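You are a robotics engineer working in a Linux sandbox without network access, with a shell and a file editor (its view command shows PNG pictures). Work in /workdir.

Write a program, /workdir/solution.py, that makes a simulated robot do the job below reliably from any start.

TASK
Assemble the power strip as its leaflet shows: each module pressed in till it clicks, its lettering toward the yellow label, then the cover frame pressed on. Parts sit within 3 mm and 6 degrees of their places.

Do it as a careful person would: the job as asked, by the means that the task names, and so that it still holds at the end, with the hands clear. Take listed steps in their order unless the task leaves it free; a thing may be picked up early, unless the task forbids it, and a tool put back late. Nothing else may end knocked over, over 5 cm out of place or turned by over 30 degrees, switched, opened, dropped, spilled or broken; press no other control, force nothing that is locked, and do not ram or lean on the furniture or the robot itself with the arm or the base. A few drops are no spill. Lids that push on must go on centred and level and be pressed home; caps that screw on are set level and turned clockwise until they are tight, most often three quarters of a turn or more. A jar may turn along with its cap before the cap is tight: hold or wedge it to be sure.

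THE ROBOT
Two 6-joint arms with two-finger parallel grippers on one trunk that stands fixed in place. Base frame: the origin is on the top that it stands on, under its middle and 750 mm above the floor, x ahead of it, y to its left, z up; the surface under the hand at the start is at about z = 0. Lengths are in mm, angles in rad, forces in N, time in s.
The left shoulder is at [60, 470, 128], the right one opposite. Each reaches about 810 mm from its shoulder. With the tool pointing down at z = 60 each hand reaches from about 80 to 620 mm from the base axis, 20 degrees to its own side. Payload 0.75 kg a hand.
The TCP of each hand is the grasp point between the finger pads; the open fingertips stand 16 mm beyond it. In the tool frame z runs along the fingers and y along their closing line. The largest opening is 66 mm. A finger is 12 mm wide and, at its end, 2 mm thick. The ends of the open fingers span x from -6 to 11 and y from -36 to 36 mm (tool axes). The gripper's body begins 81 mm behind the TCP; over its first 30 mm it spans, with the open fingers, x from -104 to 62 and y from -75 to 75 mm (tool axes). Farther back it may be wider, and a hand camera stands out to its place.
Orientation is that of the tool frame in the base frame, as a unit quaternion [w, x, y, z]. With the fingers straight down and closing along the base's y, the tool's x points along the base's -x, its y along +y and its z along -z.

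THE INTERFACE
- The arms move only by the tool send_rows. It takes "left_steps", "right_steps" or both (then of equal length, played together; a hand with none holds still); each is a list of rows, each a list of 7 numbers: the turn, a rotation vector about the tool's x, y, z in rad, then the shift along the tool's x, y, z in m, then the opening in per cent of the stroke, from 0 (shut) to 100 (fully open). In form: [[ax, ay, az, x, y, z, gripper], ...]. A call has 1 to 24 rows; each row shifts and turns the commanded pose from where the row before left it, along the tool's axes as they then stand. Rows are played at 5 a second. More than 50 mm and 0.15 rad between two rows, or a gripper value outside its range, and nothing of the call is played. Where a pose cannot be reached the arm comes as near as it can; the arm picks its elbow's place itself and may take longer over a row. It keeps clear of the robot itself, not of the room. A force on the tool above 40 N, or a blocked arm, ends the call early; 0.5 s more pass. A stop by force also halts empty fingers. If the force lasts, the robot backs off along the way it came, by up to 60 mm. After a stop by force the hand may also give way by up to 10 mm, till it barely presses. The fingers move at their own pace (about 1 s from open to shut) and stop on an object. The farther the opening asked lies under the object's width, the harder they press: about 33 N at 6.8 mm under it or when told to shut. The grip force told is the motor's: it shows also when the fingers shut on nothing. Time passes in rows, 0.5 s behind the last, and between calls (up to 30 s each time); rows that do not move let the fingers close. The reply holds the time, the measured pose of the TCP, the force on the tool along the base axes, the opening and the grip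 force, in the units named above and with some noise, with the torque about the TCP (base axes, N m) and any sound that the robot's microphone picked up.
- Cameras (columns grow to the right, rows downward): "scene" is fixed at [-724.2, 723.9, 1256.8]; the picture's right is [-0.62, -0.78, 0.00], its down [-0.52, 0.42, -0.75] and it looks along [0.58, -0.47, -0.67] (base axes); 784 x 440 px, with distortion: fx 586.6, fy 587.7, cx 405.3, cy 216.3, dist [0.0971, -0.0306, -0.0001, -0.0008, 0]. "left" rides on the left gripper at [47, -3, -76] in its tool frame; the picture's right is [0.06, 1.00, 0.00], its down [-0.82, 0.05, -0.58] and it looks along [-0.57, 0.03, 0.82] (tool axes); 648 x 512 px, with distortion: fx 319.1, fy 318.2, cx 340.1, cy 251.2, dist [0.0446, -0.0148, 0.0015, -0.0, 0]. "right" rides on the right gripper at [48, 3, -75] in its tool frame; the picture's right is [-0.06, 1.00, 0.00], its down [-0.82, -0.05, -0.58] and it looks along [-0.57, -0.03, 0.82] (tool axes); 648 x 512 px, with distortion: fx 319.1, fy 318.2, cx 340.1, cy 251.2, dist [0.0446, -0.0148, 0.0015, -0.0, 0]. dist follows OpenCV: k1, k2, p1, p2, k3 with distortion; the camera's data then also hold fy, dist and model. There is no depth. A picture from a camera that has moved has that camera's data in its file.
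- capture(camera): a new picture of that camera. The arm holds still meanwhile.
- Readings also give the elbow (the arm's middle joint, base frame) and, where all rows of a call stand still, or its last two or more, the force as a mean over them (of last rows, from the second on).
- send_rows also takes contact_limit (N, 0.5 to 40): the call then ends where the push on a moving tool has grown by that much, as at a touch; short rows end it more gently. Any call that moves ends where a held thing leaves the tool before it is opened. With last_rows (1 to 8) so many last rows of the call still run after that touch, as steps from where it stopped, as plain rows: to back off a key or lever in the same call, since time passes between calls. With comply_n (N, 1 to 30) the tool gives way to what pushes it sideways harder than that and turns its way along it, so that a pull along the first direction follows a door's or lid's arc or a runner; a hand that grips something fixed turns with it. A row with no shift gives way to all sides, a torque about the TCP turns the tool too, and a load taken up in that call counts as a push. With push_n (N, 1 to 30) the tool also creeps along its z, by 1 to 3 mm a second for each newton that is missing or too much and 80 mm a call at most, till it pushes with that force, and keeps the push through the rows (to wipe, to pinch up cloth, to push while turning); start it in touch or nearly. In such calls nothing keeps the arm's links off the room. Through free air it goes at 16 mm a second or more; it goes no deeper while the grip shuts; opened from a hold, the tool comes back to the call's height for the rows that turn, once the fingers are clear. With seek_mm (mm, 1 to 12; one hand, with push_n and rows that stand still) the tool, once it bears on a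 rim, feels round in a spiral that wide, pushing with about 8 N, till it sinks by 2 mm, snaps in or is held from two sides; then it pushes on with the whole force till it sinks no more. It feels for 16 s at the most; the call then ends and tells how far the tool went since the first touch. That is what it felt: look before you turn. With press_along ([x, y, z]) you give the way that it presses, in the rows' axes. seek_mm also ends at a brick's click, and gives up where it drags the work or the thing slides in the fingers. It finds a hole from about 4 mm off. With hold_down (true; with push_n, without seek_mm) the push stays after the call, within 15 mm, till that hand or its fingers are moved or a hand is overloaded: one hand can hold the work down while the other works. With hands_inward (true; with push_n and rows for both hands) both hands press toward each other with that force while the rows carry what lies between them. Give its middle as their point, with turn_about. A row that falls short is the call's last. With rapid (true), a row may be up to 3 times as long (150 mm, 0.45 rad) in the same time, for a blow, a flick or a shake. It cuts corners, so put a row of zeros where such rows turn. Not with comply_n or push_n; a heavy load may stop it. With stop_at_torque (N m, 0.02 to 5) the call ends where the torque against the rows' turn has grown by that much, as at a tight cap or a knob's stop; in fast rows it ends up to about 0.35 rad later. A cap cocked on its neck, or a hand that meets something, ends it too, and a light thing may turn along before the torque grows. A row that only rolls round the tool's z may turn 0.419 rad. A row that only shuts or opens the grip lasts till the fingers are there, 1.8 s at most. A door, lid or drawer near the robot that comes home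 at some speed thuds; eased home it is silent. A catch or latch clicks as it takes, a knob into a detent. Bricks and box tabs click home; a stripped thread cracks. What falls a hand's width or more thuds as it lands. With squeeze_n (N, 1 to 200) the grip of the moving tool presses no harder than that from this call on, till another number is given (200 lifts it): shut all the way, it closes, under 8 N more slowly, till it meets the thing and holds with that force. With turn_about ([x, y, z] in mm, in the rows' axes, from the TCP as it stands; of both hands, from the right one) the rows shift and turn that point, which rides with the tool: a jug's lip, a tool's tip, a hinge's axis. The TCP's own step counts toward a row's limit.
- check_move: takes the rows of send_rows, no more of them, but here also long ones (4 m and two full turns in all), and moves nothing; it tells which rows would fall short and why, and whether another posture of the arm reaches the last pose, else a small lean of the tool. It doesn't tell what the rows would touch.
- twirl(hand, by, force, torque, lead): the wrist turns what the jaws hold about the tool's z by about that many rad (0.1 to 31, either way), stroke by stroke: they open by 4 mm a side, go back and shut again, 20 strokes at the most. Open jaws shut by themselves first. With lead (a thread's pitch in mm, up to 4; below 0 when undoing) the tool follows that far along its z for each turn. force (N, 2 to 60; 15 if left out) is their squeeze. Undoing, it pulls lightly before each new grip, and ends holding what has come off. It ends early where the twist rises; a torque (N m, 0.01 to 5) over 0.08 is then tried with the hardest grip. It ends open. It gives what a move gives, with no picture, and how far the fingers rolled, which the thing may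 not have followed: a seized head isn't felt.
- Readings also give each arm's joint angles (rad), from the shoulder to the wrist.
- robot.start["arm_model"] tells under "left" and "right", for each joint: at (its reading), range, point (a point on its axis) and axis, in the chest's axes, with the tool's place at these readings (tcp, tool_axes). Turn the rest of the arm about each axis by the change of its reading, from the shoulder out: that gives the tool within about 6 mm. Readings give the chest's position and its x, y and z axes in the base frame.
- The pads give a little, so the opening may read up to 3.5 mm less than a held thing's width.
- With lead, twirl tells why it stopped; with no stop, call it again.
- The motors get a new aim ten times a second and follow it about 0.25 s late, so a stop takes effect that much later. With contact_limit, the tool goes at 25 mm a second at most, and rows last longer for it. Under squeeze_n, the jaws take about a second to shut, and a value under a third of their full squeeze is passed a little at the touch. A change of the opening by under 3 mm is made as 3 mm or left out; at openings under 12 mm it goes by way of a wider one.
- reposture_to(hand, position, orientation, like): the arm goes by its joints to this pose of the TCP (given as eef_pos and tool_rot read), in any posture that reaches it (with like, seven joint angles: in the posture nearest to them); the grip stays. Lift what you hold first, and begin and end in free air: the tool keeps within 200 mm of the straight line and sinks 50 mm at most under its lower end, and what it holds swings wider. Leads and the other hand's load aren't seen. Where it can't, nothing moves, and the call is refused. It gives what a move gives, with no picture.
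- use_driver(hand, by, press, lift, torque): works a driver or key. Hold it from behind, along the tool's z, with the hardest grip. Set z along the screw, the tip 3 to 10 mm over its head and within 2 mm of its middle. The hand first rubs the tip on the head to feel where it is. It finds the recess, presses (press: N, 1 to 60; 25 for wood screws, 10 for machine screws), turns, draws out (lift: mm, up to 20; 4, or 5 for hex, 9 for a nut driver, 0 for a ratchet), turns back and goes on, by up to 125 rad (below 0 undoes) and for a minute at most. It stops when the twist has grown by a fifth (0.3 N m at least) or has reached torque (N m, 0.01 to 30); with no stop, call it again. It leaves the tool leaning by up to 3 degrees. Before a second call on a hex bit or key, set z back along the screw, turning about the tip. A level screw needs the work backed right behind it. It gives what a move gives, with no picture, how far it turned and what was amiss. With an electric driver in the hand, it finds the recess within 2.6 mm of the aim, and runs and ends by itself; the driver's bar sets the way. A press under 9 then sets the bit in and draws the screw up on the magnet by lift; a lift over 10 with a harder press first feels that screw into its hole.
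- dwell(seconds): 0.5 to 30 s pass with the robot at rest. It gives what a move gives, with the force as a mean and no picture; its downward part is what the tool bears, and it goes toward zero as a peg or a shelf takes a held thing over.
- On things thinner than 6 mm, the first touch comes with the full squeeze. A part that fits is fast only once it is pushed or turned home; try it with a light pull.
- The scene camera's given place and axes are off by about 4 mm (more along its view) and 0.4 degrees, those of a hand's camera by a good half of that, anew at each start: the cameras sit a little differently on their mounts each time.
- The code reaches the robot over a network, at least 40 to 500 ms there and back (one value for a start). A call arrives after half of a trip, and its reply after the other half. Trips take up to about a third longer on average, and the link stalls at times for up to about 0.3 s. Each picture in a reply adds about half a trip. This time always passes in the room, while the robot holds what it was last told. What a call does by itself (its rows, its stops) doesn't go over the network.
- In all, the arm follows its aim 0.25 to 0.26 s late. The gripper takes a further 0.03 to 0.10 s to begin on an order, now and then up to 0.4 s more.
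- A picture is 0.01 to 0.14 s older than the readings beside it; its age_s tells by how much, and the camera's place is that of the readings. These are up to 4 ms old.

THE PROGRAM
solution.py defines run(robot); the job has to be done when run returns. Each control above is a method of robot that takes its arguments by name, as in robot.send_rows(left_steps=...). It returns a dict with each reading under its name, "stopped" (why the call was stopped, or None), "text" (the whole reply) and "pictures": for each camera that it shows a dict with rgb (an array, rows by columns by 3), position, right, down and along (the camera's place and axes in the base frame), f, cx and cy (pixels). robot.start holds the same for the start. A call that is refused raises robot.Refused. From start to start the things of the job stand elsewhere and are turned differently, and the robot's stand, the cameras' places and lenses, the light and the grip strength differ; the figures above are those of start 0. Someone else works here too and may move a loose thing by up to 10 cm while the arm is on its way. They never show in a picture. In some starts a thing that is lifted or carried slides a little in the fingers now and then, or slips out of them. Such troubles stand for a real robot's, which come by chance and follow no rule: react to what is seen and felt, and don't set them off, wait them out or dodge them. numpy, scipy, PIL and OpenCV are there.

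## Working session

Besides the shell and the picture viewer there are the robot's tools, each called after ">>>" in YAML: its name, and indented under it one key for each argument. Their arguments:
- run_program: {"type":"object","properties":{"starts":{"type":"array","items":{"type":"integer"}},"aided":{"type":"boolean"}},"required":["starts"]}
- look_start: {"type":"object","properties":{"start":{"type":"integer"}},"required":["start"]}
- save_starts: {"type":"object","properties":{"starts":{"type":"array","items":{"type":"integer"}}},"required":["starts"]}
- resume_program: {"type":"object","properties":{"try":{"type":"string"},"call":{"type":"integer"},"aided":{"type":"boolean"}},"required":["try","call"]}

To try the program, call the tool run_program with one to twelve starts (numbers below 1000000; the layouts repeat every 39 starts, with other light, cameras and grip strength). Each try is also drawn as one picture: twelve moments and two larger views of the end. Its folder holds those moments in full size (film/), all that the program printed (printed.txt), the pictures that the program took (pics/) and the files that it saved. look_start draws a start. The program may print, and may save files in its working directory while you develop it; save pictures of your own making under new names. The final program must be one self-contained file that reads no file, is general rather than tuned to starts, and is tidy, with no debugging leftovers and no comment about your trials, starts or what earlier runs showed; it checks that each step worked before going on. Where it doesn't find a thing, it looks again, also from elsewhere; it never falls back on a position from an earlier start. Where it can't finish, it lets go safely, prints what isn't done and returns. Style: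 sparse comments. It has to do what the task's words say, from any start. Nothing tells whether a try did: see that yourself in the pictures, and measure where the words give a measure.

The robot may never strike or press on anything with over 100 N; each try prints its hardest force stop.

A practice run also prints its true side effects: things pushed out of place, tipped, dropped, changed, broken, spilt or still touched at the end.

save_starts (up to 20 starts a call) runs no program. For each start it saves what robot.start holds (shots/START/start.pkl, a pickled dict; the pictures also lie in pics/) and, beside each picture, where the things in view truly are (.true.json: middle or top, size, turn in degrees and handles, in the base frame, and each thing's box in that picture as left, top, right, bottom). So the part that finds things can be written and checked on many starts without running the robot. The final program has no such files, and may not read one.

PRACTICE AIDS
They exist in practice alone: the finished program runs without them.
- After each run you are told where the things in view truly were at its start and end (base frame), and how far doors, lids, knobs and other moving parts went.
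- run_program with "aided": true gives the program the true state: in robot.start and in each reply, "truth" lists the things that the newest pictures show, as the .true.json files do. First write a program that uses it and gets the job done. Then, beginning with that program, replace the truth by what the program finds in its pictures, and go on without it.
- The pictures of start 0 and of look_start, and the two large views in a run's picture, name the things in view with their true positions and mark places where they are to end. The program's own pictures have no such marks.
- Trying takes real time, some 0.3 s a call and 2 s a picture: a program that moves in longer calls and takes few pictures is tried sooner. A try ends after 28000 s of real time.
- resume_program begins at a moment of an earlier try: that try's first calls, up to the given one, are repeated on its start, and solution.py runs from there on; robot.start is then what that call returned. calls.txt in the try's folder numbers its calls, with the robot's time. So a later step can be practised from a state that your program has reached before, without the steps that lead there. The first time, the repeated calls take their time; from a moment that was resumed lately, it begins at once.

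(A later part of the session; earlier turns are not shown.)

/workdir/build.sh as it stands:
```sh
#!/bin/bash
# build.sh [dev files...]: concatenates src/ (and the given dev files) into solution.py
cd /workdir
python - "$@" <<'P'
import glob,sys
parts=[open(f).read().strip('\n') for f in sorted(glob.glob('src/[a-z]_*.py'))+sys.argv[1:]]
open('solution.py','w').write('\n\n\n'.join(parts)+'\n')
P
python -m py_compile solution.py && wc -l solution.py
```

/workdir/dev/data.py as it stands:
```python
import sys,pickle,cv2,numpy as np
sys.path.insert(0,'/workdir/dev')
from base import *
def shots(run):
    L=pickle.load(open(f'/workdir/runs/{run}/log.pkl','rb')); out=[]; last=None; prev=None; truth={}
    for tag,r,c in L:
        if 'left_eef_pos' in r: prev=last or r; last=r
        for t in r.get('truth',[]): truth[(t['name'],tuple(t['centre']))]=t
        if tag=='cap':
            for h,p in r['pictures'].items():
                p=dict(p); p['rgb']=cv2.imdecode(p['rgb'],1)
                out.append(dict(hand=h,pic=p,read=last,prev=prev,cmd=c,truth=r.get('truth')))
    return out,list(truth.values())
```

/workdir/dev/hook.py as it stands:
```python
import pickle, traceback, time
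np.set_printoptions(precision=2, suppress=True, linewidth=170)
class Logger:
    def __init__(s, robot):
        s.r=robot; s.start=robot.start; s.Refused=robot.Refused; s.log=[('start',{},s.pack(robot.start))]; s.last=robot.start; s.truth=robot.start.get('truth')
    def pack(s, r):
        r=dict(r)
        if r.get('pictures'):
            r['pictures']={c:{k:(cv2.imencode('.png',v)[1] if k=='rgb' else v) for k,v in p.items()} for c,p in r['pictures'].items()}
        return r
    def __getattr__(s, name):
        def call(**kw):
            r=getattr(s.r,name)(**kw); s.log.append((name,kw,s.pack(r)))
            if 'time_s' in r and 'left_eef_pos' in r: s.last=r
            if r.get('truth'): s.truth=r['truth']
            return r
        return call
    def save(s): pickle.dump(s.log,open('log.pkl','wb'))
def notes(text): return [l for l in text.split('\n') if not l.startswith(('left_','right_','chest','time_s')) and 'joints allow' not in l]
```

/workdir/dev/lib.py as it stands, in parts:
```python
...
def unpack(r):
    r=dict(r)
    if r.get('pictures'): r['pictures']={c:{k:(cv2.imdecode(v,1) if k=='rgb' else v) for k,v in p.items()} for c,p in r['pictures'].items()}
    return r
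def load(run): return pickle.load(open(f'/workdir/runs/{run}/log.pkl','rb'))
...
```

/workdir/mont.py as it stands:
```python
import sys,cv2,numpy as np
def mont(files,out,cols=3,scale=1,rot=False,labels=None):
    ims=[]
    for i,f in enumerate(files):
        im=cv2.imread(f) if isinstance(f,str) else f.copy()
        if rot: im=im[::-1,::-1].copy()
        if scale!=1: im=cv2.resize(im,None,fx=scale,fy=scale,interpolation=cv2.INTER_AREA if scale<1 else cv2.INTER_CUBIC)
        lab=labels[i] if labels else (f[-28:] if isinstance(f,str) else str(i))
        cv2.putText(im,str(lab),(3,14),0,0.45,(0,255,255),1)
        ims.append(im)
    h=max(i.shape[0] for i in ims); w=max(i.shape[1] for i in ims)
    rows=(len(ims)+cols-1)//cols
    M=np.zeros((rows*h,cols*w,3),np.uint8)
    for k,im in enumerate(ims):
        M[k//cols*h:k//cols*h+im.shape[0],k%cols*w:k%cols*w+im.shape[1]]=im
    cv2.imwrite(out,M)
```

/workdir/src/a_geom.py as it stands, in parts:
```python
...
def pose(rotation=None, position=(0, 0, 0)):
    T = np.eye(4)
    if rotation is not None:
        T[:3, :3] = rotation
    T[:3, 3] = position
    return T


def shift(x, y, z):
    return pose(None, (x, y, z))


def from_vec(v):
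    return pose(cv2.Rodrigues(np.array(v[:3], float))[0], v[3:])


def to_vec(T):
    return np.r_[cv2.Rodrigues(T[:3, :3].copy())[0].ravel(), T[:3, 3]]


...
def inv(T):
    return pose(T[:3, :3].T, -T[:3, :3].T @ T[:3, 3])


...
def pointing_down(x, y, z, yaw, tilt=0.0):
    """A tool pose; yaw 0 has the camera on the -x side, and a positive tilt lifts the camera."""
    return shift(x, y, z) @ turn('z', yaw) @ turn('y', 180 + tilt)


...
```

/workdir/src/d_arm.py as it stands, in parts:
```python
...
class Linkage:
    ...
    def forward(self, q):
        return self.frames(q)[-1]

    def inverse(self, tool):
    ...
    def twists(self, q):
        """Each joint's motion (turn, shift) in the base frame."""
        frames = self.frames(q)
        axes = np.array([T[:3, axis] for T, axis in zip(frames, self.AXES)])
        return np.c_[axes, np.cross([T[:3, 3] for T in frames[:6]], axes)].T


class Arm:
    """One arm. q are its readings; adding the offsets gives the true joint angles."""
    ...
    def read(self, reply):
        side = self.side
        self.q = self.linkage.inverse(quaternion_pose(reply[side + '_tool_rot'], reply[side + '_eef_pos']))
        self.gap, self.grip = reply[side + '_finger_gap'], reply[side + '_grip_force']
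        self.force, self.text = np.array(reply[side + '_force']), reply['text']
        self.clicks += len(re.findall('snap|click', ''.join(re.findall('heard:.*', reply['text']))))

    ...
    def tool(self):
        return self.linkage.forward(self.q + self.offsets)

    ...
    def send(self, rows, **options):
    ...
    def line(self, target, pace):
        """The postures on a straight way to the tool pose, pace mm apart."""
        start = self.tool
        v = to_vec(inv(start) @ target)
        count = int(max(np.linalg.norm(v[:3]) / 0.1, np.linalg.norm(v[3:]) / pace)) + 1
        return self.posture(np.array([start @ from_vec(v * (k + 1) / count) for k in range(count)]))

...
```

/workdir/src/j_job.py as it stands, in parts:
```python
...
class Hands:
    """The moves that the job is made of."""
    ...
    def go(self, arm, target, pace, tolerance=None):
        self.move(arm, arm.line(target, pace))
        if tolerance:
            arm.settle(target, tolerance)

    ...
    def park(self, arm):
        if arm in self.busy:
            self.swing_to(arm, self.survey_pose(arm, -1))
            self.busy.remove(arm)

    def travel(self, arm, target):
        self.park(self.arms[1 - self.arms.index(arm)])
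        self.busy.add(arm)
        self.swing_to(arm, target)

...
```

```bash
cd /workdir && grep -v " see \|unsettled" runs/010_start0/out.txt | cut -c1-200 | head -120
```

```text
   #28 search 10 missing []
#28 PICK white right [ 250. -211.   13.] tilt 0.0 faced True
   #42 hold True [ 0.3 -0.9  0.3 -0.7 -1.4  1. ] gap 40.9 rel [  -0.9   -0.5 -143.1  110.9  -90.4   50.4] ('wh', 243, -212, 64, -148, 0)
#42 INSERT white 0 tilt 1.0
   #45 hold True [ 0.  -0.6 -0.2 -0.3  0.1 -1. ] gap 40.9 rel [ -0.1  -1.5  -0.5 -91.2  -0.5  59. ] ('wh', 48, -107, 72, -5, 0)
   #50 hold True [-0.3  0.2 -0.  -0.1  0.   0. ] gap 40.9 rel [ -0.2  -0.2   0.1 -93.6  -0.9  32.5] ('wh', 46, -107, 46, -4, 1)
   #58 hold True [-0.2 -0.7 -0.   0.2 -0.1 -0.1] gap 40.9 rel [  0.1  -0.8   0.  -93.4   0.1  23.9] ('wh', 46, -106, 38, -4, 1)
   #61 left at ('wh', 46, -106, 38, -4, 1)
   #65 r {'push_n': 30} stopped in row 6 (right hand): the force on the tool passed its limit at 44 N (the readings are from after the stop); the commanded pose is now the measured one ['stops so far:
   #66 r {} None ['stops so far: 1, the hardest at 44 N'] F [-0.5 -0.2 -6.9] z 115.9
#66 PRESSED (False, np.float64(5.89192416712082))
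#66 PICK white right [240.  95.  13.] tilt 12.0 faced True
   #67 r {} None ['stops so far: 1, the hardest at 44 N'] F [ 0.5  0.3 -4.2] z 117.3
   #68 r {} None ['stops so far: 1, the hardest at 44 N'] F [ -7.5 -20.4  -2.5] z 74.8
   #70 r {} None ['stops so far: 1, the hardest at 44 N'] F [0.5 2.4 5.1] z 50.7
   #71 r {} None ['stops so far: 1, the hardest at 44 N'] F [-0.6 -3.  -1.6] z 53.5
   #73 r {} None ['stops so far: 1, the hardest at 44 N'] F [0.  2.  4.8] z 33.6
   #74 r {} None ['stops so far: 1, the hardest at 44 N'] F [1.9 2.3 5.1] z 31.2
   #75 r {} None ['stops so far: 1, the hardest at 44 N'] F [ 0.6  1.2 -7.6] z 72.3
   #76 hold True [ 0.2  1.2 -0.3 -0.1  0.7  0.2] gap 40.9 rel [ -1.4   1.9 104.4  83.4 211.5  40. ] ('wh', 237, 92, 54, 100, 1)
#76 INSERT white 1 tilt 13.0
   #77 r {} None ['stops so far: 1, the hardest at 44 N'] F [-0.7 10.6 -0.2] z 99.6
   #78 hold True [ 0.1  0.5  0.2 -0.6 -0.   0.5] gap 40.9 rel [  1.3   0.1   0.7 -49.4  -1.9  67.3] ('wh', 90, -111, 81, -4, 1)
   #79 r {} None ['stops so far: 1, the hardest at 44 N'] F [-0.6  2.7  4.5] z 68.7
   #80 r {} None ['stops so far: 1, the hardest at 44 N'] F [-0.6 -9.6  0.6] z 63.1
   #81 r {} None ['stops so far: 1, the hardest at 44 N'] F [ 0.4 -0.3 -6.6] z 63.5
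   #82 r {} None ['stops so far: 1, the hardest at 44 N'] F [-0.8  3.3 -7.3] z 64.8
   #83 hold True [-1.1 -0.2 -0.7 -0.2 -0.1  0.4] gap 40.9 rel [ -0.6  -0.1  -0.7 -46.6  -0.4  32.8] ('wh', 93, -110, 46, -5, 1)
   #84 r {} None ['stops so far: 1, the hardest at 44 N'] F [-0.7 10.1 -1.2] z 63.8
   #85 r {} None ['stops so far: 1, the hardest at 44 N'] F [-0.6  7.  -1.4] z 62.9
   #86 r {} None ['stops so far: 1, the hardest at 44 N'] F [-1.  10.  -1.2] z 62.5
   #87 r {} None ['stops so far: 1, the hardest at 44 N'] F [ 0.4  7.2 -2.3] z 62.7
   #88 r {} None ['stops so far: 1, the hardest at 44 N'] F [-0.9  9.6 -1.1] z 62.8
   #89 r {} None ['stops so far: 1, the hardest at 44 N'] F [-1.1  1.  10. ] z 56.0
   #90 hold True [ 0.6  0.1  0.5 -0.1  0.1  0.1] gap 40.9 rel [  0.5  -0.2   0.9 -48.7  -0.   24.2] ('wh', 91, -109, 37, -4, 1)
   #91 r {} None ['stops so far: 1, the hardest at 44 N'] F [-0.3  1.5  5.4] z 53.4
   #92 r {} None ['stops so far: 1, the hardest at 44 N'] F [-0.6  0.  -7.9] z 82.9
   #93 left at ('wh', 91, -109, 36, -3, 1)
   #94 r {} None ['stops so far: 1, the hardest at 44 N'] F [-1.5  3.3 -4.6] z 83.8
   #95 r {} None ['stops so far: 1, the hardest at 44 N'] F [-0.8  2.4 -5.4] z 92.8
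   #96 r {} None ['stops so far: 1, the hardest at 44 N'] F [1.8 1.5 5.3] z 71.2
   #97 r {} None ['stops so far: 1, the hardest at 44 N'] F [-0.1  2.7  4.8] z 70.2
   #98 r {'push_n': 30} stopped in row 6 (right hand): the force on the tool passed its limit at 46 N (the readings are from after the stop); the commanded pose is now the measured one ['stops so far:
   #99 r {} None ['stops so far: 2, the hardest at 46 N'] F [ 0.1  0.5 -7.3] z 116.5
#99 PRESSED (False, np.float64(5.247172109863797))
#99 PICK white right [149. 134.  13.] tilt 12.0 faced True
   #100 r {} None ['stops so far: 2, the hardest at 46 N'] F [ 1.   4.9 -2.4] z 117.8
   #101 r {} None ['stops so far: 2, the hardest at 46 N'] F [ -3.8 -21.6  -1.4] z 78.6
   #103 r {} None ['stops so far: 2, the hardest at 46 N'] F [0.9 4.7 5.1] z 50.7
   #104 r {} None ['stops so far: 2, the hardest at 46 N'] F [ 2.7 17.3  1.9] z 45.5
   #105 r {} None ['stops so far: 2, the hardest at 46 N'] F [ 2.4 14.2 -4. ] z 46.1
   #106 r {} None ['stops so far: 2, the hardest at 46 N'] F [ 3.  28.1  0.1] z 56.6
   #107 r {} None ['stops so far: 2, the hardest at 46 N'] F [ 1.5 11.3  0. ] z 49.8
   #108 r {} None ['stops so far: 2, the hardest at 46 N'] F [ 0.9 -0.6 -0.7] z 54.1
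   #110 r {} None ['stops so far: 2, the hardest at 46 N'] F [0.7 0.8 3. ] z 36.9
   #111 r {} None ['stops so far: 2, the hardest at 46 N'] F [ -3.4 -19.3  -0.4] z 32.6
   #112 r {} None ['stops so far: 2, the hardest at 46 N'] F [ 0.1 -6.8 -3.5] z 36.3
   #113 r {} None ['stops so far: 2, the hardest at 46 N'] F [ 3.2 20.   0.2] z 34.1
   #114 r {} None ['stops so far: 2, the hardest at 46 N'] F [0.7 2.7 0. ] z 34.4
   #115 r {} None ['stops so far: 2, the hardest at 46 N'] F [ 0.9  1.2 -6.5] z 77.4
   #116 hold True [ 0.4 -0.5 -0.3  0.5  0.8 -0.4] gap 40.9 rel [ -0.9  -1.2 -97.8 -10.7 241.3  41.2] ('wh', 146, 129, 56, -102, 1)
#116 INSERT white 3 tilt 13.0
   #117 r {} None ['stops so far: 2, the hardest at 46 N'] F [ 5.8 11.8 -1.7] z 103.8
   #118 hold True [ 0.3 -0.4 -0.1  0.3 -0.1  0.1] gap 40.9 rel [ 1.3 -0.2 -0.3 41.3 -0.  67.5] ('wh', 181, -117, 81, -5, 1)
   #119 r {} None ['stops so far: 2, the hardest at 46 N'] F [-1.1 -0.2  3.7] z 73.3
   #120 r {} None ['stops so far: 2, the hardest at 46 N'] F [-2.8 -8.4 -0.1] z 67.1
   #121 r {} None ['stops so far: 2, the hardest at 46 N'] F [-3.7 -9.4 -1.6] z 70.2
   #122 r {} None ['stops so far: 2, the hardest at 46 N'] F [1.  1.2 3.4] z 68.8
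   #123 hold True [-0.7 -0.3  0.5  0.5 -0.1  0.9] gap 40.9 rel [-1.4 -1.   0.4 44.7  1.8 33. ] ('wh', 183, -115, 46, -4, 1)
   #124 r {} None ['stops so far: 2, the hardest at 46 N'] F [ 5.8 10.4 -1.5] z 65.8
   #125 r {} None ['stops so far: 2, the hardest at 46 N'] F [ 3.8  8.9 -3.1] z 66.4
   #126 r {} None ['stops so far: 2, the hardest at 46 N'] F [-2.4 -6.1 -1. ] z 66.9
   #127 r {} None ['stops so far: 2, the hardest at 46 N'] F [-2.6 -4.6 -0.6] z 67.4
   #128 r {} None ['stops so far: 2, the hardest at 46 N'] F [-4.8 -9.6 -1.1] z 68.0
   #129 r {} None ['stops so far: 2, the hardest at 46 N'] F [ 4.5 11.7 -3. ] z 67.2
   #130 r {} None ['stops so far: 2, the hardest at 46 N'] F [ 0.  -3.4 18. ] z 65.0
   #131 hold True [-0.2  1.6  0.1  0.2 -0.2 -0.1] gap 40.9 rel [ 0.2  1.3 -0.4 45.   3.9 29.4] ('wh', 184, -113, 43, -5, 1)
   #132 r {} None ['stops so far: 2, the hardest at 46 N'] F [0.7 1.7 4.4] z 58.3
   #133 r {} None ['stops so far: 2, the hardest at 46 N'] F [ 0.7  1.9 -6.7] z 87.8
   #134 left at ('wh', 183, -115, 36, -5, 23)
   #135 r {} None ['stops so far: 2, the hardest at 46 N'] F [ 0.6  2.4 -5.9] z 88.6
   #136 r {} None ['stops so far: 2, the hardest at 46 N'] F [ 3.8 11.2 -0.3] z 93.9
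   #137 r {} None ['stops so far: 2, the hardest at 46 N'] F [1.2 1.7 5.2] z 71.6
   #138 r {'push_n': 30} stopped in row 6 (right hand): the force on the tool passed its limit at 46 N (the readings are from after the stop); the commanded pose is now the measured one ['stops so far
   #139 r {} None ['stops so far: 3, the hardest at 46 N'] F [-0.6 -1.  -6.9] z 120.6
#139 PRESSED (False, np.float64(8.647977347452084))
#139 PICK orange right [ 362. -282.   13.] tilt 0.0 faced True
   #140 r {} None ['stops so far: 3, the hardest at 46 N'] F [ 1.   3.5 -4. ] z 121.7
   #142 r {} None ['stops so far: 3, the hardest at 46 N'] F [6.1 3.1 1.7] z 77.9
#143 TROUBLE the orange part is not where it was
   #144 r {} None ['stops so far: 3, the hardest at 46 N'] F [ 0.2  0.5 -6.2] z 98.0
#144 FIND orange
   #145 r {} None ['stops so far: 3, the hardest at 46 N'] F [ 0.6  1.5 -6.1] z 98.5
   #146 r {} None ['stops so far: 3, the hardest at 46 N'] F [ 1.1 -0.5 -6.1] z 187.0
   #147 search 1 missing []
#147 PICK orange right [ 401. -316.   13.] tilt 0.0 faced True
   #148 r {} None ['stops so far: 3, the hardest at 46 N'] F [-1.4 -1.2 -5.9] z 188.6
   #149 r {} None ['stops so far: 3, the hardest at 46 N'] F [1.6 1.3 4.3] z 75.2
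   #151 r {} None ['stops so far: 3, the hardest at 46 N'] F [0.8 1.8 5.6] z 50.9
   #152 r {} None ['stops so far: 3, the hardest at 46 N'] F [ 9.5  4.6 -1.9] z 49.6
   #153 r {} None ['stops so far: 3, the hardest at 46 N'] F [ 2.5  1.5 -5.2] z 51.8
   #154 r {} None ['stops so far: 3, the hardest at 46 N'] F [-1.   0.3 -6.9] z 52.8
   #156 r {} None ['stops so far: 3, the hardest at 46 N'] F [1.8 0.7 5.2] z 33.9
   #157 r {} None ['stops so far: 3, the hardest at 46 N'] F [1.  0.3 4.2] z 32.0
   #158 r {} None ['stops so far: 3, the hardest at 46 N'] F [-0.4 -0.5 -7.3] z 82.8
   #159 hold True [ 0.4  0.6 -0.1  0.1 -0.1  0.9] gap 40.9 rel [   1.2    0.4  -82.   273.2 -185.8   49.9] ('or', 397, -317, 64, -86, 0)
#159 INSERT orange 2 tilt 1.0
   #160 r {} None ['stops so far: 3, the hardest at 46 N'] F [-0.4 -4.  -5.3] z 93.2
   #161 hold True [-0.3  0.4 -0.1 -0.3 -0.1  0.4] gap 40.9 rel [-0.9 -0.8  0.3  2.1 -0.3 60.5] ('or', 141, -113, 75, -4, 2)
   #162 r {} None ['stops so far: 3, the hardest at 46 N'] F [0.8 1.7 4. ] z 63.1
   #163 r {} None ['stops so far: 3, the hardest at 46 N'] F [ 2.2 11.  -3.9] z 62.2
   #164 r {} None ['stops so far: 3, the hardest at 46 N'] F [ 0.2  2.6 -5.8] z 63.7
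   #165 r {} None ['stops so far: 3, the hardest at 46 N'] F [ 0.1 -2.  -5.7] z 65.5
   #166 r {} None ['stops so far: 3, the hardest at 46 N'] F [ 1.4 11.1 -2.7] z 64.3
   #167 hold True [ 0.5 -2.1  0.1 -0.3  0.1  0.3] gap 40.9 rel [ 0.4 -2.  -0.1 -1.2 -0.3 32.1] ('or', 138, -113, 46, -5, 1)
   #168 r {} None ['stops so far: 3, the hardest at 46 N'] F [-2.8 -9.8 -0.6] z 64.3
   #169 r {} None ['stops so far: 3, the hardest at 46 N'] F [-0.7 -5.3  0.2] z 64.4
   #170 r {} None ['stops so far: 3, the hardest at 46 N'] F [0.7 1.4 4.3] z 63.5
   #171 r {} None ['stops so far: 3, the hardest at 46 N'] F [0.5 0.  7.3] z 53.9
   #172 hold True [ 0.3 -0.9  0.2  0.1  0.   0.3] gap 40.9 rel [ 0.5 -0.8  0.2 -1.8 -0.3 22. ] ('or', 137, -113, 36, -5, 1)
```

```bash
cd /workdir && sed -i "s/and 'joints allow' not in l\]/and 'joints allow' not in l and 'stops so far' not in l and not l.startswith('stopped')]/" dev/hook.py && cat >> dev/lib.py <<'E'
def commands(run):
    "per send_rows call: index, side, commanded joints (end), measured joints, reply, kwargs"
    L=load(run)
    class R: start=unpack(L[0][2])
    arms={s:Arm(R,s) for s in ('left','right')}; C={s:a.linkage.forward(a.q) for s,a in arms.items()}; out=[]
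    for i,(n,kw,r) in enumerate(L):
        if n=='capture' and kw['camera']!='scene':
            a=arms[kw['camera']]; p=r['pictures'][a.side]; u,_,v=np.linalg.svd(np.c_[p['right'],p['down'],p['along']])
            out.append((i,a.side,a.linkage.inverse(C[a.side]),a.linkage.inverse(pose(u@v,p['position'])@inv(a.given_mount)),None,None))
        if n!='send_rows': continue
        s='left' if 'left_steps' in kw else 'right'; a=arms[s]; a.read(r)
        for row in kw[s+'_steps']: C[s]=C[s]@from_vec(np.r_[row[:3],np.array(row[3:6])*1000])
        if r['stopped'] or 'push_n' in kw or 'commanded pose is now' in r['text']: C[s]=a.linkage.forward(a.q)
        out.append((i,s,a.linkage.inverse(C[s]),a.q,r,kw))
    return out
E
cat > dev/t24.py <<'E'
exec(open('/workdir/dev/lib.py').read())
O=commands(sys.argv[1]); a,b=int(sys.argv[2]),int(sys.argv[3]); p=None
for i,s,c,q,r,kw in O:
    if a<=i<=b and p is not None:
        print(i,s[0],'dc',((c-p[0])*1000).round().astype(int),'dq',((q-p[1])*1000).round().astype(int),'c-q',((c-q)*1000).round().astype(int), len(kw[s+'_steps']) if kw else 'pic')
    p=c,q
E
python3 dev/t24.py 010_start0 44 62; python3 dev/t24.py 010_start0 117 131
```

```text
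44 r dc [109  23 -37   0  15 761] dq [110  27 -42  -6  19 768] c-q [-1 -4 -9 17  2 -9] 7
45 r dc [0 0 0 0 0 0] dq [ 0 -1  1  0 -1 -1] c-q [ -1  -2 -11  17   3  -8] pic
46 r dc [ -9  44  58  24 -97 -25] dq [ -6  47  38  19 -84 -15] c-q [ -4  -5  10  22 -10 -19] 5
47 r dc [  0 -20   7   4  -6 -10] dq [ -2   0  10   9 -10 -19] c-q [ -2 -25   7  18  -6 -10] 3
48 r dc [  5  -6 -14  -8   8   9] dq [ 1 -5 -1 -7  3  5] c-q [  2 -25  -6  16   0  -5] 3
49 r dc [ 1  0 -2  2  2  4] dq [ 3 -1  0 -2  2  4] c-q [  0 -24  -7  21   0  -5] 3
50 r dc [0 0 0 0 0 0] dq [ 0 -3  2  1  0 -1] c-q [  1 -22  -9  20   0  -4] pic
51 r dc [  4  23   0  -2 -13   5] dq [ 3  5 -5  1 -6  4] c-q [ 1 -4 -5 17 -7 -3] 3
52 r dc [ -6 -20  14  -7   0   1] dq [ 0  0 -1 -5  1  7] c-q [ -5 -25  10  15  -8  -9] 3
53 r dc [-1 -2  6  2  0 -8] dq [-1 -2  8  0 -2 -1] c-q [ -6 -25   8  17  -6 -16] 3
54 r dc [ -1   0 -14   2   2  -5] dq [ -5   0  -1   2   1 -14] c-q [ -1 -25  -5  16  -5  -6] 3
55 r dc [ 6  0 -2 -1  1 10] dq [ 2 -4  1 -1 -9 11] c-q [  2 -21  -8  16   5  -7] 3
56 r dc [ 2 20 -3  0 10 -1] dq [ 4  1 -2 -7  9  3] c-q [  1  -2  -9  22   6 -11] 3
57 r dc [ -6  20  28   7 -39  -8] dq [ -2  15  11   7 -26  -5] c-q [ -3   3   9  22  -7 -14] 6
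58 r dc [0 0 0 0 0 0] dq [-1 -3  4  2 -3 -4] c-q [ -1   6   5  20  -4 -10] pic
59 r dc [0 0 0 0 0 0] dq [ 1  7 -1 -2  0  2] c-q [ -3  -2   6  22  -3 -12] 2
60 r dc [ -2 -68 -61  -2 103   3] dq [  0 -49 -43   3  96  -4] c-q [ -5 -21 -12  17   3  -6] 5
61 r dc [0 0 0 0 0 0] dq [-1 -2  1  1 -1  0] c-q [ -3 -19 -13  16   4  -5] pic
62 r dc [0 0 0 0 0 0] dq [ 0  0 -4 -1  3  3] c-q [ -4 -19  -9  17   1  -9] 2
117 r dc [ -308  -684  1102   244  -118 -2094] dq [ -304  -706  1102   240  -123 -2089] c-q [ -2 -13   2   1  -3  -4] 16
118 r dc [0 0 0 0 0 0] dq [ 1  0 -2  0  0  3] c-q [ -3 -13   4   1  -3  -6] pic
119 r dc [  4  71  37 -11 -74 -11] dq [  0  52  38  -7 -73 -17] c-q [ 0  6  3 -3 -4  0] 6
120 r dc [  6  18 -14  -5   8   8] dq [ 3 17 -1 -1  0  4] c-q [  3   7 -10  -7   3   4] 3
121 r dc [  0   1 -11  -4   4   4] dq [  0   1 -14  -4   9   4] c-q [ 3  7 -7 -7 -2  4] 3
122 r dc [ 0  0 14  0 -8  0] dq [ 1  3  0 -2 -3  4] c-q [ 2  4  7 -4 -7  1] 3
123 r dc [0 0 0 0 0 0] dq [ 1  2 -4 -1  0  1] c-q [ 1  2 11 -3 -7  0] pic
124 r dc [-14 -24  18  26 -18 -19] dq [-12  -1  17  24 -16 -18] c-q [ -2 -20  12  -1  -8  -2] 3
125 r dc [ 6 -5  1 -8 -2  8] dq [ 1 -9 10 -5 -9  4] c-q [  4 -17   3  -4  -2   2] 3
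126 r dc [  2  20 -14   2   8  -1] dq [ 4  0 -2  0  2 -2] c-q [ 1  3 -8 -2  4  2] 3
127 r dc [-6  3 -6  2  5  0] dq [-1  3 -6  4  9  0] c-q [-3  3 -9 -4  0  3] 3
128 r dc [-1  0  0 -2 -8  0] dq [-1  2 -6  0 -1 -1] c-q [-3  0 -3 -5 -7  3] 3
129 r dc [  0 -20  14  -1  -4   1] dq [ 0 -2  6 -3 -6  6] c-q [ -3 -17   5  -4  -5  -2] 3
130 r dc [  0  36  14  11 -29 -16] dq [ -1   2   6  10 -19  -8] c-q [ -1  17  13  -3 -16  -9] 6
131 r dc [0 0 0 0 0 0] dq [ 1  1 -3  0  0  2] c-q [ -2  16  16  -3 -16 -11] pic
```

```bash
cd /workdir && for s in 4 2; do grep -v " see \|unsettled\|r {} None \['stops\|l {} None \['stops" runs/010_start$s/out.txt | grep "push_n\|PRESSED\|TROUBLE\|INSERT\|left at\|PUT\|real" | sed 's/np.float64//; s/(the readings.*measured one//' | cut -c1-150 | head -48; done
```

```text
#44 INSERT white 0 tilt 13.0
   #62 left at ('wh', 237, 63, 39, -81, 1)
   #71 l {'push_n': 30} None ['heard: snap'] F [-2.4  8.  35.4] z 58.9
#72 PRESSED (True, (0.4364896475554687))
#84 INSERT white 1 tilt 2.0
   #104 left at ('wh', 245, 19, 36, -81, 9)
   #108 r {'push_n': 30} None ['heard: snap'] F [ -3.9 -13.2  32.4] z 57.8
#109 PRESSED (True, (-0.6620115314506734))
#120 INSERT white 3 tilt 11.0
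   #132 left at ('wh', 260, -73, 38, -80, 1)
   #140 r {'push_n': 30} None [] F [ -4.3 -11.1  32.5] z 62.9
#141 PRESSED (False, (4.381825050074852))
#152 INSERT orange 2 tilt 1.0
   #172 left at ('or', 252, -27, 38, -81, 1)
   #178 r {'push_n': 30} None ['heard: snap'] F [ -4.4 -12.   34.6] z 58.3
#179 PRESSED (True, (-0.21361842423647204))
#203 PUT blue [130. -60.  13.] tilt 44.0
#225 INSERT blue 4 tilt 2.0
   #245 left at ('bl', 265, -108, 38, -81, 2)
   #251 r {'push_n': 30} stopped in row 8 (right hand): the force on the tool passed its limit at 44 N '] F [ 0.2  0.6 -0.1] z 62.9
#252 PRESSED (False, (4.4020381806442686))
#266 INSERT blue 5 tilt 53.0
#276 TROUBLE the housing part is not where it was
#281 INSERT blue 5 tilt 53.0
#283 TROUBLE the blue part has slipped
#319 TROUBLE the blue part is not to be found
#353 TROUBLE the blue part is not to be found
#387 TROUBLE the blue part is not to be found
#421 TROUBLE the blue part is not to be found
#455 TROUBLE the blue part is not to be found
#489 TROUBLE the blue part is not to be found
real 452 cpu 138
#41 INSERT white 0 tilt 1.0
   #54 left at ('wh', 94, -96, 35, 82, 1)
   #58 r {'push_n': 30} None ['heard: snap'] F [ -0.9 -12.6  33.5] z 58.2
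#59 PRESSED (True, (-0.33371329046050136))
#70 INSERT white 1 tilt 1.0
   #86 left at ('wh', 101, -50, 38, 82, 1)
   #91 r {'push_n': 30} None ['heard: snap'] F [ -1.2 -12.   32.3] z 58.1
#92 PRESSED (True, (-0.4440022734111011))
#105 INSERT white 3 tilt 1.0
   #123 left at ('wh', 114, 40, 39, 81, 1)
   #129 l {'push_n': 30} None ['heard: snap'] F [ 0.6 10.5 33.5] z 58.4
#130 PRESSED (True, (-0.08687107041833997))
#142 INSERT orange 2 tilt 1.0
   #162 left at ('or', 107, -5, 39, 82, 1)
   #168 r {'push_n': 30} None [] F [ -0.7 -14.3  33. ] z 64.0
#169 PRESSED (False, (5.54449964975332))
#188 INSERT blue 4 tilt 38.0
   #210 left at ('bl', 119, 76, 38, 82, 1)
   #215 l {'push_n': 30} None ['heard: snap'] F [-1.2  9.7 32.5] z 58.1
#216 PRESSED (True, (-0.4181584355400503))
#227 PUT blue [370. 160.  13.] tilt 44.0
#251 INSERT blue 5 tilt 2.0
   #268 left at ('bl', 123, 100, 38, 82, 1)
   #273 l {'push_n': 30} None ['heard: snap'] F [-1.8  9.3 33. ] z 58.0
#274 PRESSED (True, (-0.5038690189785342))
#291 INSERT cover None tilt 1.0
#292 TROUBLE the right arm stopped: stopped in row 24 (right hand): the held thing left the tool; the commanded pose is now the measured one
#293 TROUBLE there is no place to look from
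#293 TROUBLE there is no place to look from
#293 TROUBLE there is no place to look from
#293 TROUBLE there is no place to look from
#293 TROUBLE there is no place to look from
#293 TROUBLE there is no place to look from
#293 TROUBLE there is no place to look from
real 287 cpu 72
```

```bash
cd /workdir && cat > dev/t25.py <<'E'
exec(open('/workdir/dev/lib.py').read())
for run in ['010_start0','010_start2','010_start4']:
  O=commands(run); L=load(run)
  class R: start=unpack(L[0][2])
  arms={s:Arm(R,s) for s in ('left','right')}
  for side in ('left','right'):
    D=[]; seg=0
    for i,s,c,q,r,kw in O:
        if s!=side or r is None: continue
        if r['stopped'] or 'push_n' in kw or 'commanded pose is now' in r['text']: seg+=1; continue
        a=arms[s]; p=a.linkage.forward(q)[:3,3]; tw=a.linkage.twists(q)
        F=np.array(r[s+'_force']); T=np.array(r[s+'_wrist_torque'])
        tau=tw[:3].T@(T+np.cross(p/1000,F))+tw[3:].T@F/1000
        D.append((seg,c-q,tau))
    if len(D)<25: continue
    seg=np.array([d[0] for d in D]); e=np.array([d[1] for d in D]); t=np.array([d[2] for d in D])
    ec=e.copy(); tc=t.copy()
    for g in set(seg): ec[seg==g]-=e[seg==g].mean(0); tc[seg==g]-=t[seg==g].mean(0)
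    k=(ec*tc).sum(0)/(ec*ec).sum(0)
    print(run,side,len(D),'kp',k.round(),'res mrad',(1000*(ec-tc/k).std(0)).round(1),'e std',(1000*ec.std(0)).round(1))
    print('    tau 10/50/90',*np.percentile(t,[10,50,90],axis=0).round(2))
    print('    offsets',[(1000*(e[seg==g]-t[seg==g]/k).mean(0)).round().astype(int).tolist() for g in sorted(set(seg))][:4])
E
python3 dev/t25.py
```

```text
010_start0 left 27 kp [-11. -53. -74. -22.  22.   1.] res mrad [24.8 22.1 26.6  7.4 64.8 58. ] e std [ 7.5 12.  13.3  4.7  6.6  8.7]
    tau 10/50/90 [-0.42 -1.75 -2.43 -0.18 -1.82 -0.06] [ 0.    0.15 -1.15 -0.03 -0.26 -0.02] [0.18 1.1  3.23 0.31 2.16 0.05]
    offsets [[-9, 6, -8, 3, 2, 9]]
010_start0 right 234 kp [ -32.  -92. -207.    2.   -8.   -2.] res mrad [ 12.7  13.7   7.7 119.6 163.1  17.1] e std [ 2.9 11.7  7.8  5.5  4.8  6.3]
    tau 10/50/90 [-0.37 -1.84 -3.08 -0.22 -2.   -0.05] [ 0.01  0.46 -0.65  0.02 -0.23  0.  ] [0.46 2.3  2.87 0.26 1.66 0.05]
    offsets [[-2, -4, -2, 21, -32, -6], [4, -5, -1, -8, -38, 2], [-3, -10, 1, 7, -58, 1], [2, -3, -2, -5, -34, 1]]
010_start2 left 104 kp [ -16.  -61. -113.   -0.  -12.    0.] res mrad [ 21.2  18.5  16.5 577.2  95.9 163. ] e std [ 4.5 11.8  8.6 22.5  7.6 22.4]
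    tau 10/50/90 [-0.47 -1.56 -2.86 -0.25 -1.89 -0.06] [ 0.    0.26 -0.47 -0.01 -0.28 -0.01] [0.34 2.33 2.89 0.23 1.37 0.06]
    offsets [[-4, -1, -4, -79, -34, 13], [4, -46, -13, 229, 27, -61], [6, -32, -20, -39, -8, 17], [15, -10, -35, 28, -54, -17]]
010_start2 right 122 kp [ -6. -54. -65.  -4. -29.  -0.] res mrad [ 43.3  25.3  29.3  33.5  47.6 339.5] e std [ 5.2 13.8 11.9  5.2  8.1  6.7]
    tau 10/50/90 [-0.28 -1.76 -3.17 -0.18 -1.93 -0.05] [ 0.04  0.29 -0.09  0.01 -0.12 -0.01] [0.36 2.31 3.11 0.18 1.92 0.06]
    offsets [[8, 6, -4, 8, 1, -84], [7, -32, -10, 1, 21, -46], [5, -27, -29, -2, 33, -3], [0, -41, -27, 8, 28, 70]]
010_start4 left 94 kp [  28.  -26. -143.   -6.   -7.    0.] res mrad [ 12.9  37.5  15.7  31.4 255.1 104.4] e std [ 5.4 11.3  9.6  6.1  5.2  9.8]
    tau 10/50/90 [-0.63 -0.51 -3.11 -0.15 -2.26 -0.06] [ 0.06  0.31 -0.55 -0.01 -0.54 -0.02] [0.38 1.59 3.64 0.32 2.15 0.04]
    offsets [[-5, 11, -4, -2, -81, 10], [13, 1, -54, 2, 18, 39]]
010_start4 right 253 kp [ -11.  -53. -114.   -0.  -33.   -0.] res mrad [ 38.5  23.   18.6 626.8  45.7 788.8] e std [ 4.1 11.6  9.5 28.6  8.7 30.3]
    tau 10/50/90 [-0.5  -1.72 -3.05 -0.26 -2.08 -0.06] [-0.05  0.31 -0.82  0.02 -0.46  0.01] [0.53 2.26 3.4  0.25 2.13 0.06]
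    offsets [[4, -3, 0, 24, -15, 185], [0, -47, -27, -17, 30, -214], [1, -44, -16, 36, 21, -170], [-14, -38, -28, -63, 34, 104]]
```

```bash
cd /workdir && cat > dev/t25.py <<'E'
exec(open('/workdir/dev/lib.py').read())
for run,side in [('010_start0','right'),('010_start4','right'),('010_start2','left')]:
    O=commands(run); L=load(run)
    class R: start=unpack(L[0][2])
    a=Arm(R,side); D=[]; seg=0
    for i,s,c,q,r,kw in O:
        if s!=side or r is None: continue
        if r['stopped'] or 'push_n' in kw or 'commanded pose is now' in r['text']: seg+=1; continue
        p=a.linkage.forward(q)[:3,3]; tw=a.linkage.twists(q)
        F=np.array(r[s+'_force']); T=np.array(r[s+'_wrist_torque'])
        D.append((seg,c-q,tw[:3].T@np.cross(p/1000,F)+tw[3:].T@F/1000,tw[:3].T@T))
    seg=np.array([d[0] for d in D]); e,f,t=[np.array([d[k] for d in D]) for k in (1,2,3)]
    for X in (e,f,t):
        for g in set(seg): X[seg==g]-=X[seg==g].mean(0)
    print(run,side,len(D))
    for j in range(6):
        A=np.c_[f[:,j],t[:,j]]; w=np.linalg.lstsq(A,e[:,j]*1000,rcond=None)[0]
        print('  joint',j,'mrad/Nm',w.round(1),'std',(1000*e[:,j].std()).round(1),'res',(1000*e[:,j]-A@w).std().round(1))
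E
python3 dev/t25.py; python3 - <<'E'
exec(open('/workdir/dev/lib.py').read())
L=load('010_start0')
for i in (65,98): print([l for l in L[i][2]['text'].split('\n') if not l.startswith(('left','chest'))])
E
```

```text
010_start0 right 234
  joint 0 mrad/Nm [-1.7 -3.9] std 2.9 res 2.8
  joint 1 mrad/Nm [ -5.3 -14. ] std 11.7 res 8.7
  joint 2 mrad/Nm [-2.3  0.1] std 7.8 res 5.4
  joint 3 mrad/Nm [ 1.4 -4.5] std 5.5 res 5.5
  joint 4 mrad/Nm [-0.4 -8.8] std 4.8 res 4.2
  joint 5 mrad/Nm [ -0.  -48.9] std 6.3 res 5.9
010_start4 right 253
  joint 0 mrad/Nm [-1.   7.1] std 4.1 res 4.0
  joint 1 mrad/Nm [ -4.6 -12.3] std 11.6 res 10.2
  joint 2 mrad/Nm [-1.6  5. ] std 9.5 res 8.2
  joint 3 mrad/Nm [ -5.3 -14.8] std 28.6 res 28.6
  joint 4 mrad/Nm [ -0.9 -13. ] std 8.7 res 7.7
  joint 5 mrad/Nm [  0.  -28.2] std 30.3 res 30.3
010_start2 left 104
  joint 0 mrad/Nm [-2.4  0.5] std 4.5 res 4.4
  joint 1 mrad/Nm [ -6.9 -24.9] std 11.8 res 9.1
  joint 2 mrad/Nm [-1.4  6.7] std 8.6 res 7.4
  joint 3 mrad/Nm [ -1.4 -54.5] std 22.5 res 22.1
  joint 4 mrad/Nm [ -0.9 -11.5] std 7.6 res 6.8
  joint 5 mrad/Nm [ 0.  62.8] std 22.4 res 22.2
['time_s: 157.3', 'right_eef_pos: [52.5, -103.6, 61.4]', 'right_tool_rot: [0.012, 0.017, 1.0, 0.012]', 'right_force: [-0.4, 0.5, -0.5]', 'right_mean force: [-0.53, -1.02, 17.75]', 'right_wrist_torque: [0.12, -0.03, 0.0]', 'right_finger_gap: 0.0', 'right_grip_force: 0.0', 'right_joint angles: [1.606, 0.154, 0.0, 1.957, -0.03, 1.009, 1.656]', 'right_elbow: [56.0, -364.9, 415.1]', "right joints allow a turn about the tool's z of: [1.396, -1.92]", 'stops so far: 1, the hardest at 44 N', 'stopped in row 6 (right hand): the force on the tool passed its limit at 44 N (the readings are from after the stop); the commanded pose is now the measured one']
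['time_s: 215.7', 'right_eef_pos: [99.3, -108.3, 60.9]', 'right_tool_rot: [0.013, 0.148, 0.989, 0.01]', 'right_force: [-0.3, -2.3, -1.0]', 'right_mean force: [0.14, -1.59, 17.11]', 'right_wrist_torque: [0.26, -0.13, 0.04]', 'right_finger_gap: 0.0', 'right_grip_force: 0.2', 'right_joint angles: [1.477, 0.148, 0.0, 1.965, -0.031, 1.009, 1.789]', 'right_elbow: [70.0, -366.9, 415.9]', "right joints allow a turn about the tool's z of: [1.222, -4.712]", 'stops so far: 2, the hardest at 46 N', 'stopped in row 6 (right hand): the force on the tool passed its limit at 46 N (the readings are from after the stop); the commanded pose is now the measured one']
```

```bash
cd /workdir && cat > dev/ex7.py <<'E'

def run(robot):
    robot=Logger(robot); H=Hands(robot); R=[]
    for a,(x,y) in zip(H.arms,((250,180),(200,-100))):
        H.go(a, shift(min(300 - a.tool[0, 3], 0), 0, 0) @ a.tool, 40); H.park(a)
    for a,(x,y) in zip(H.arms,((250,250),(200,-50))):
        H.travel(a,pointing_down(x,y,130,0))
        q0=a.q.copy(); c=[np.zeros(6)]; S=np.array([.5,1,1,.6,.6,.6])*np.array([1,1,-1,1,1,1])/1000
        def play(tag,vals):
            P=a.linkage.forward(q0+np.array(c[-1:]+[v*S for v in vals])); c.append(vals[-1]*S)
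            a.send([to_vec(inv(p)@n)*[1,1,1,.001,.001,.001] for p,n in zip(P,P[1:])])
            R.append((a.side,tag,robot.last['time_s'],vals[-1],(a.q-q0)/S,a.force,notes(a.text)))
        play('go',[20,40,40,40])
        for k in range(5): play('creep',[40])
        for v in range(36,-9,-4): play('down',[v])
        for k in range(2): play('creep',[-8])
        for v in range(-4,41,4): play('up',[v])
        for centre in (20,22,19,25,15):
            play('dither',[centre+s*A for A in (22,17,12,7) for s in (1,1,-1,-1)]+[centre])
        for centre in (20,22,19,25,15):
            play('fast',[centre+s*A for A in (26,22,18,14,10) for s in (1,-1)]+[centre])
        for k in range(2): play('creep',[15])
    pickle.dump(R,open('R.pkl','wb'))
E
./build.sh dev/hook.py dev/ex7.py
```

```text
1601 solution.py
```

>>> run_program:
  starts: [0,2]
  aided: true

```text
start 0: the program ran to its end; ended at 171 s after 95 calls; force stops 0; side effects: none; picture: runs/011_start0/film.png
truly, at the start (base frame, mm): strip housing middle [139.0, -113.0, 15.0], turned -5.0 degrees; white socket module middle [237.0, 94.0, 13.0], turned 100.0 degrees; white socket module middle [245.0, -213.0, 13.0], turned -148.0 degrees; orange charger module middle [358.0, -285.0, 13.0], turned -88.0 degrees; white socket module middle [146.0, 132.0, 13.0], turned -102.0 degrees; blue data module middle [432.0, -206.0, 11.0], turned 90.0 degrees; blue data module middle [149.0, -3.0, 11.0], turned 10.0 degrees; cover frame middle [346.0, -51.0, 6.0], turned -99.0 degrees; power strip leaflet middle [529.0, 83.0, 133.0], turned -86.0 degrees
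truly, at the end (base frame, mm): strip housing middle [139.0, -113.0, 15.0], turned -5.0 degrees; white socket module middle [237.0, 94.0, 13.0], turned 100.0 degrees; white socket module middle [245.0, -213.0, 13.0], turned -148.0 degrees; orange charger module middle [358.0, -285.0, 13.0], turned -88.0 degrees; white socket module middle [146.0, 132.0, 13.0], turned -102.0 degrees; blue data module middle [432.0, -206.0, 11.0], turned 90.0 degrees; blue data module middle [149.0, -3.0, 11.0], turned 10.0 degrees; cover frame middle [346.0, -51.0, 6.0], turned -99.0 degrees; power strip leaflet middle [529.0, 83.0, 133.0], turned -86.0 degrees; tea towel middle [446.0, 465.0, 3.0], its own corners [[320.0, 565.0, 1.0], [319.0, 559.0, 3.0], [327.0, 560.0, 4.0], [330.0, 563.0, 7.0]], 26% lying open

start 2: the program ran to its end; ended at 171 s after 95 calls; force stops 0; side effects: none; picture: runs/011_start2/film.png
truly, at the start (base frame, mm): strip housing middle [108.0, -3.0, 15.0], turned 82.0 degrees; white socket module middle [198.0, -34.0, 13.0], turned 97.0 degrees; white socket module middle [274.0, -119.0, 13.0], turned 146.0 degrees; orange charger module middle [445.0, -364.0, 13.0], turned 29.0 degrees; white socket module middle [198.0, 172.0, 13.0], turned 109.0 degrees; blue data module middle [132.0, -337.0, 11.0], turned -175.0 degrees; blue data module middle [240.0, 104.0, 11.0], turned -106.0 degrees; cover frame middle [377.0, -24.0, 6.0], turned -94.0 degrees; power strip leaflet middle [529.0, 100.0, 133.0], turned -90.0 degrees; tea towel middle [446.0, 465.0, 3.0], its own corners [[320.0, 565.0, 1.0], [319.0, 559.0, 3.0], [327.0, 560.0, 4.0], [330.0, 563.0, 7.0]], 26% lying open
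truly, at the end (base frame, mm): strip housing middle [108.0, -3.0, 15.0], turned 82.0 degrees; white socket module middle [198.0, -34.0, 13.0], turned 97.0 degrees; white socket module middle [274.0, -119.0, 13.0], turned 146.0 degrees; orange charger module middle [445.0, -364.0, 13.0], turned 29.0 degrees; white socket module middle [198.0, 172.0, 13.0], turned 109.0 degrees; blue data module middle [132.0, -337.0, 11.0], turned -175.0 degrees; blue data module middle [240.0, 104.0, 11.0], turned -106.0 degrees; cover frame middle [377.0, -24.0, 6.0], turned -94.0 degrees; power strip leaflet middle [529.0, 100.0, 133.0], turned -90.0 degrees; tea towel middle [446.0, 465.0, 3.0], its own corners [[320.0, 565.0, 1.0], [319.0, 559.0, 3.0], [327.0, 560.0, 4.0], [330.0, 563.0, 7.0]], 26% lying open
```

```bash
cd /workdir && cat > dev/t26.py <<'E'
import pickle,sys,numpy as np,cv2
ims=[]
for run in sys.argv[1:]:
  R=pickle.load(open(f'/workdir/runs/{run}/R.pkl','rb'))
  for side in ('left','right'):
    D=[r for r in R if r[0]==side]
    im=np.full((330,640,3),255,np.uint8); n=len(D)
    P=lambda k,v:(int(10+k*620/n),int(270-v*5))
    for v in range(-10,51,10): cv2.line(im,P(0,v),P(n,v),(220,220,220),1); cv2.putText(im,str(v),P(0,v),0,.35,(0,0,0))
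    cols=[(255,0,0),(0,0,255),(0,160,0),(200,200,0),(200,0,200),(0,160,255)]
    cv2.polylines(im,[np.array([P(k,r[3]) for k,r in enumerate(D)])],False,(0,0,0),2)
    for j in range(6): cv2.polylines(im,[np.array([P(k,r[4][j]) for k,r in enumerate(D)])],False,cols[j],1,cv2.LINE_AA); cv2.putText(im,'j%d'%j,(330+40*j,14),0,.5,cols[j])
    cv2.putText(im,run+side,(60,14),0,.5,(0,0,0)); ims.append(im)
cv2.imwrite('/workdir/v/id.png',np.vstack([np.hstack(ims[k:k+2]) for k in range(0,len(ims),2)]))
E
python3 dev/t26.py 011_start0 011_start2
```

```text
(no output)
```

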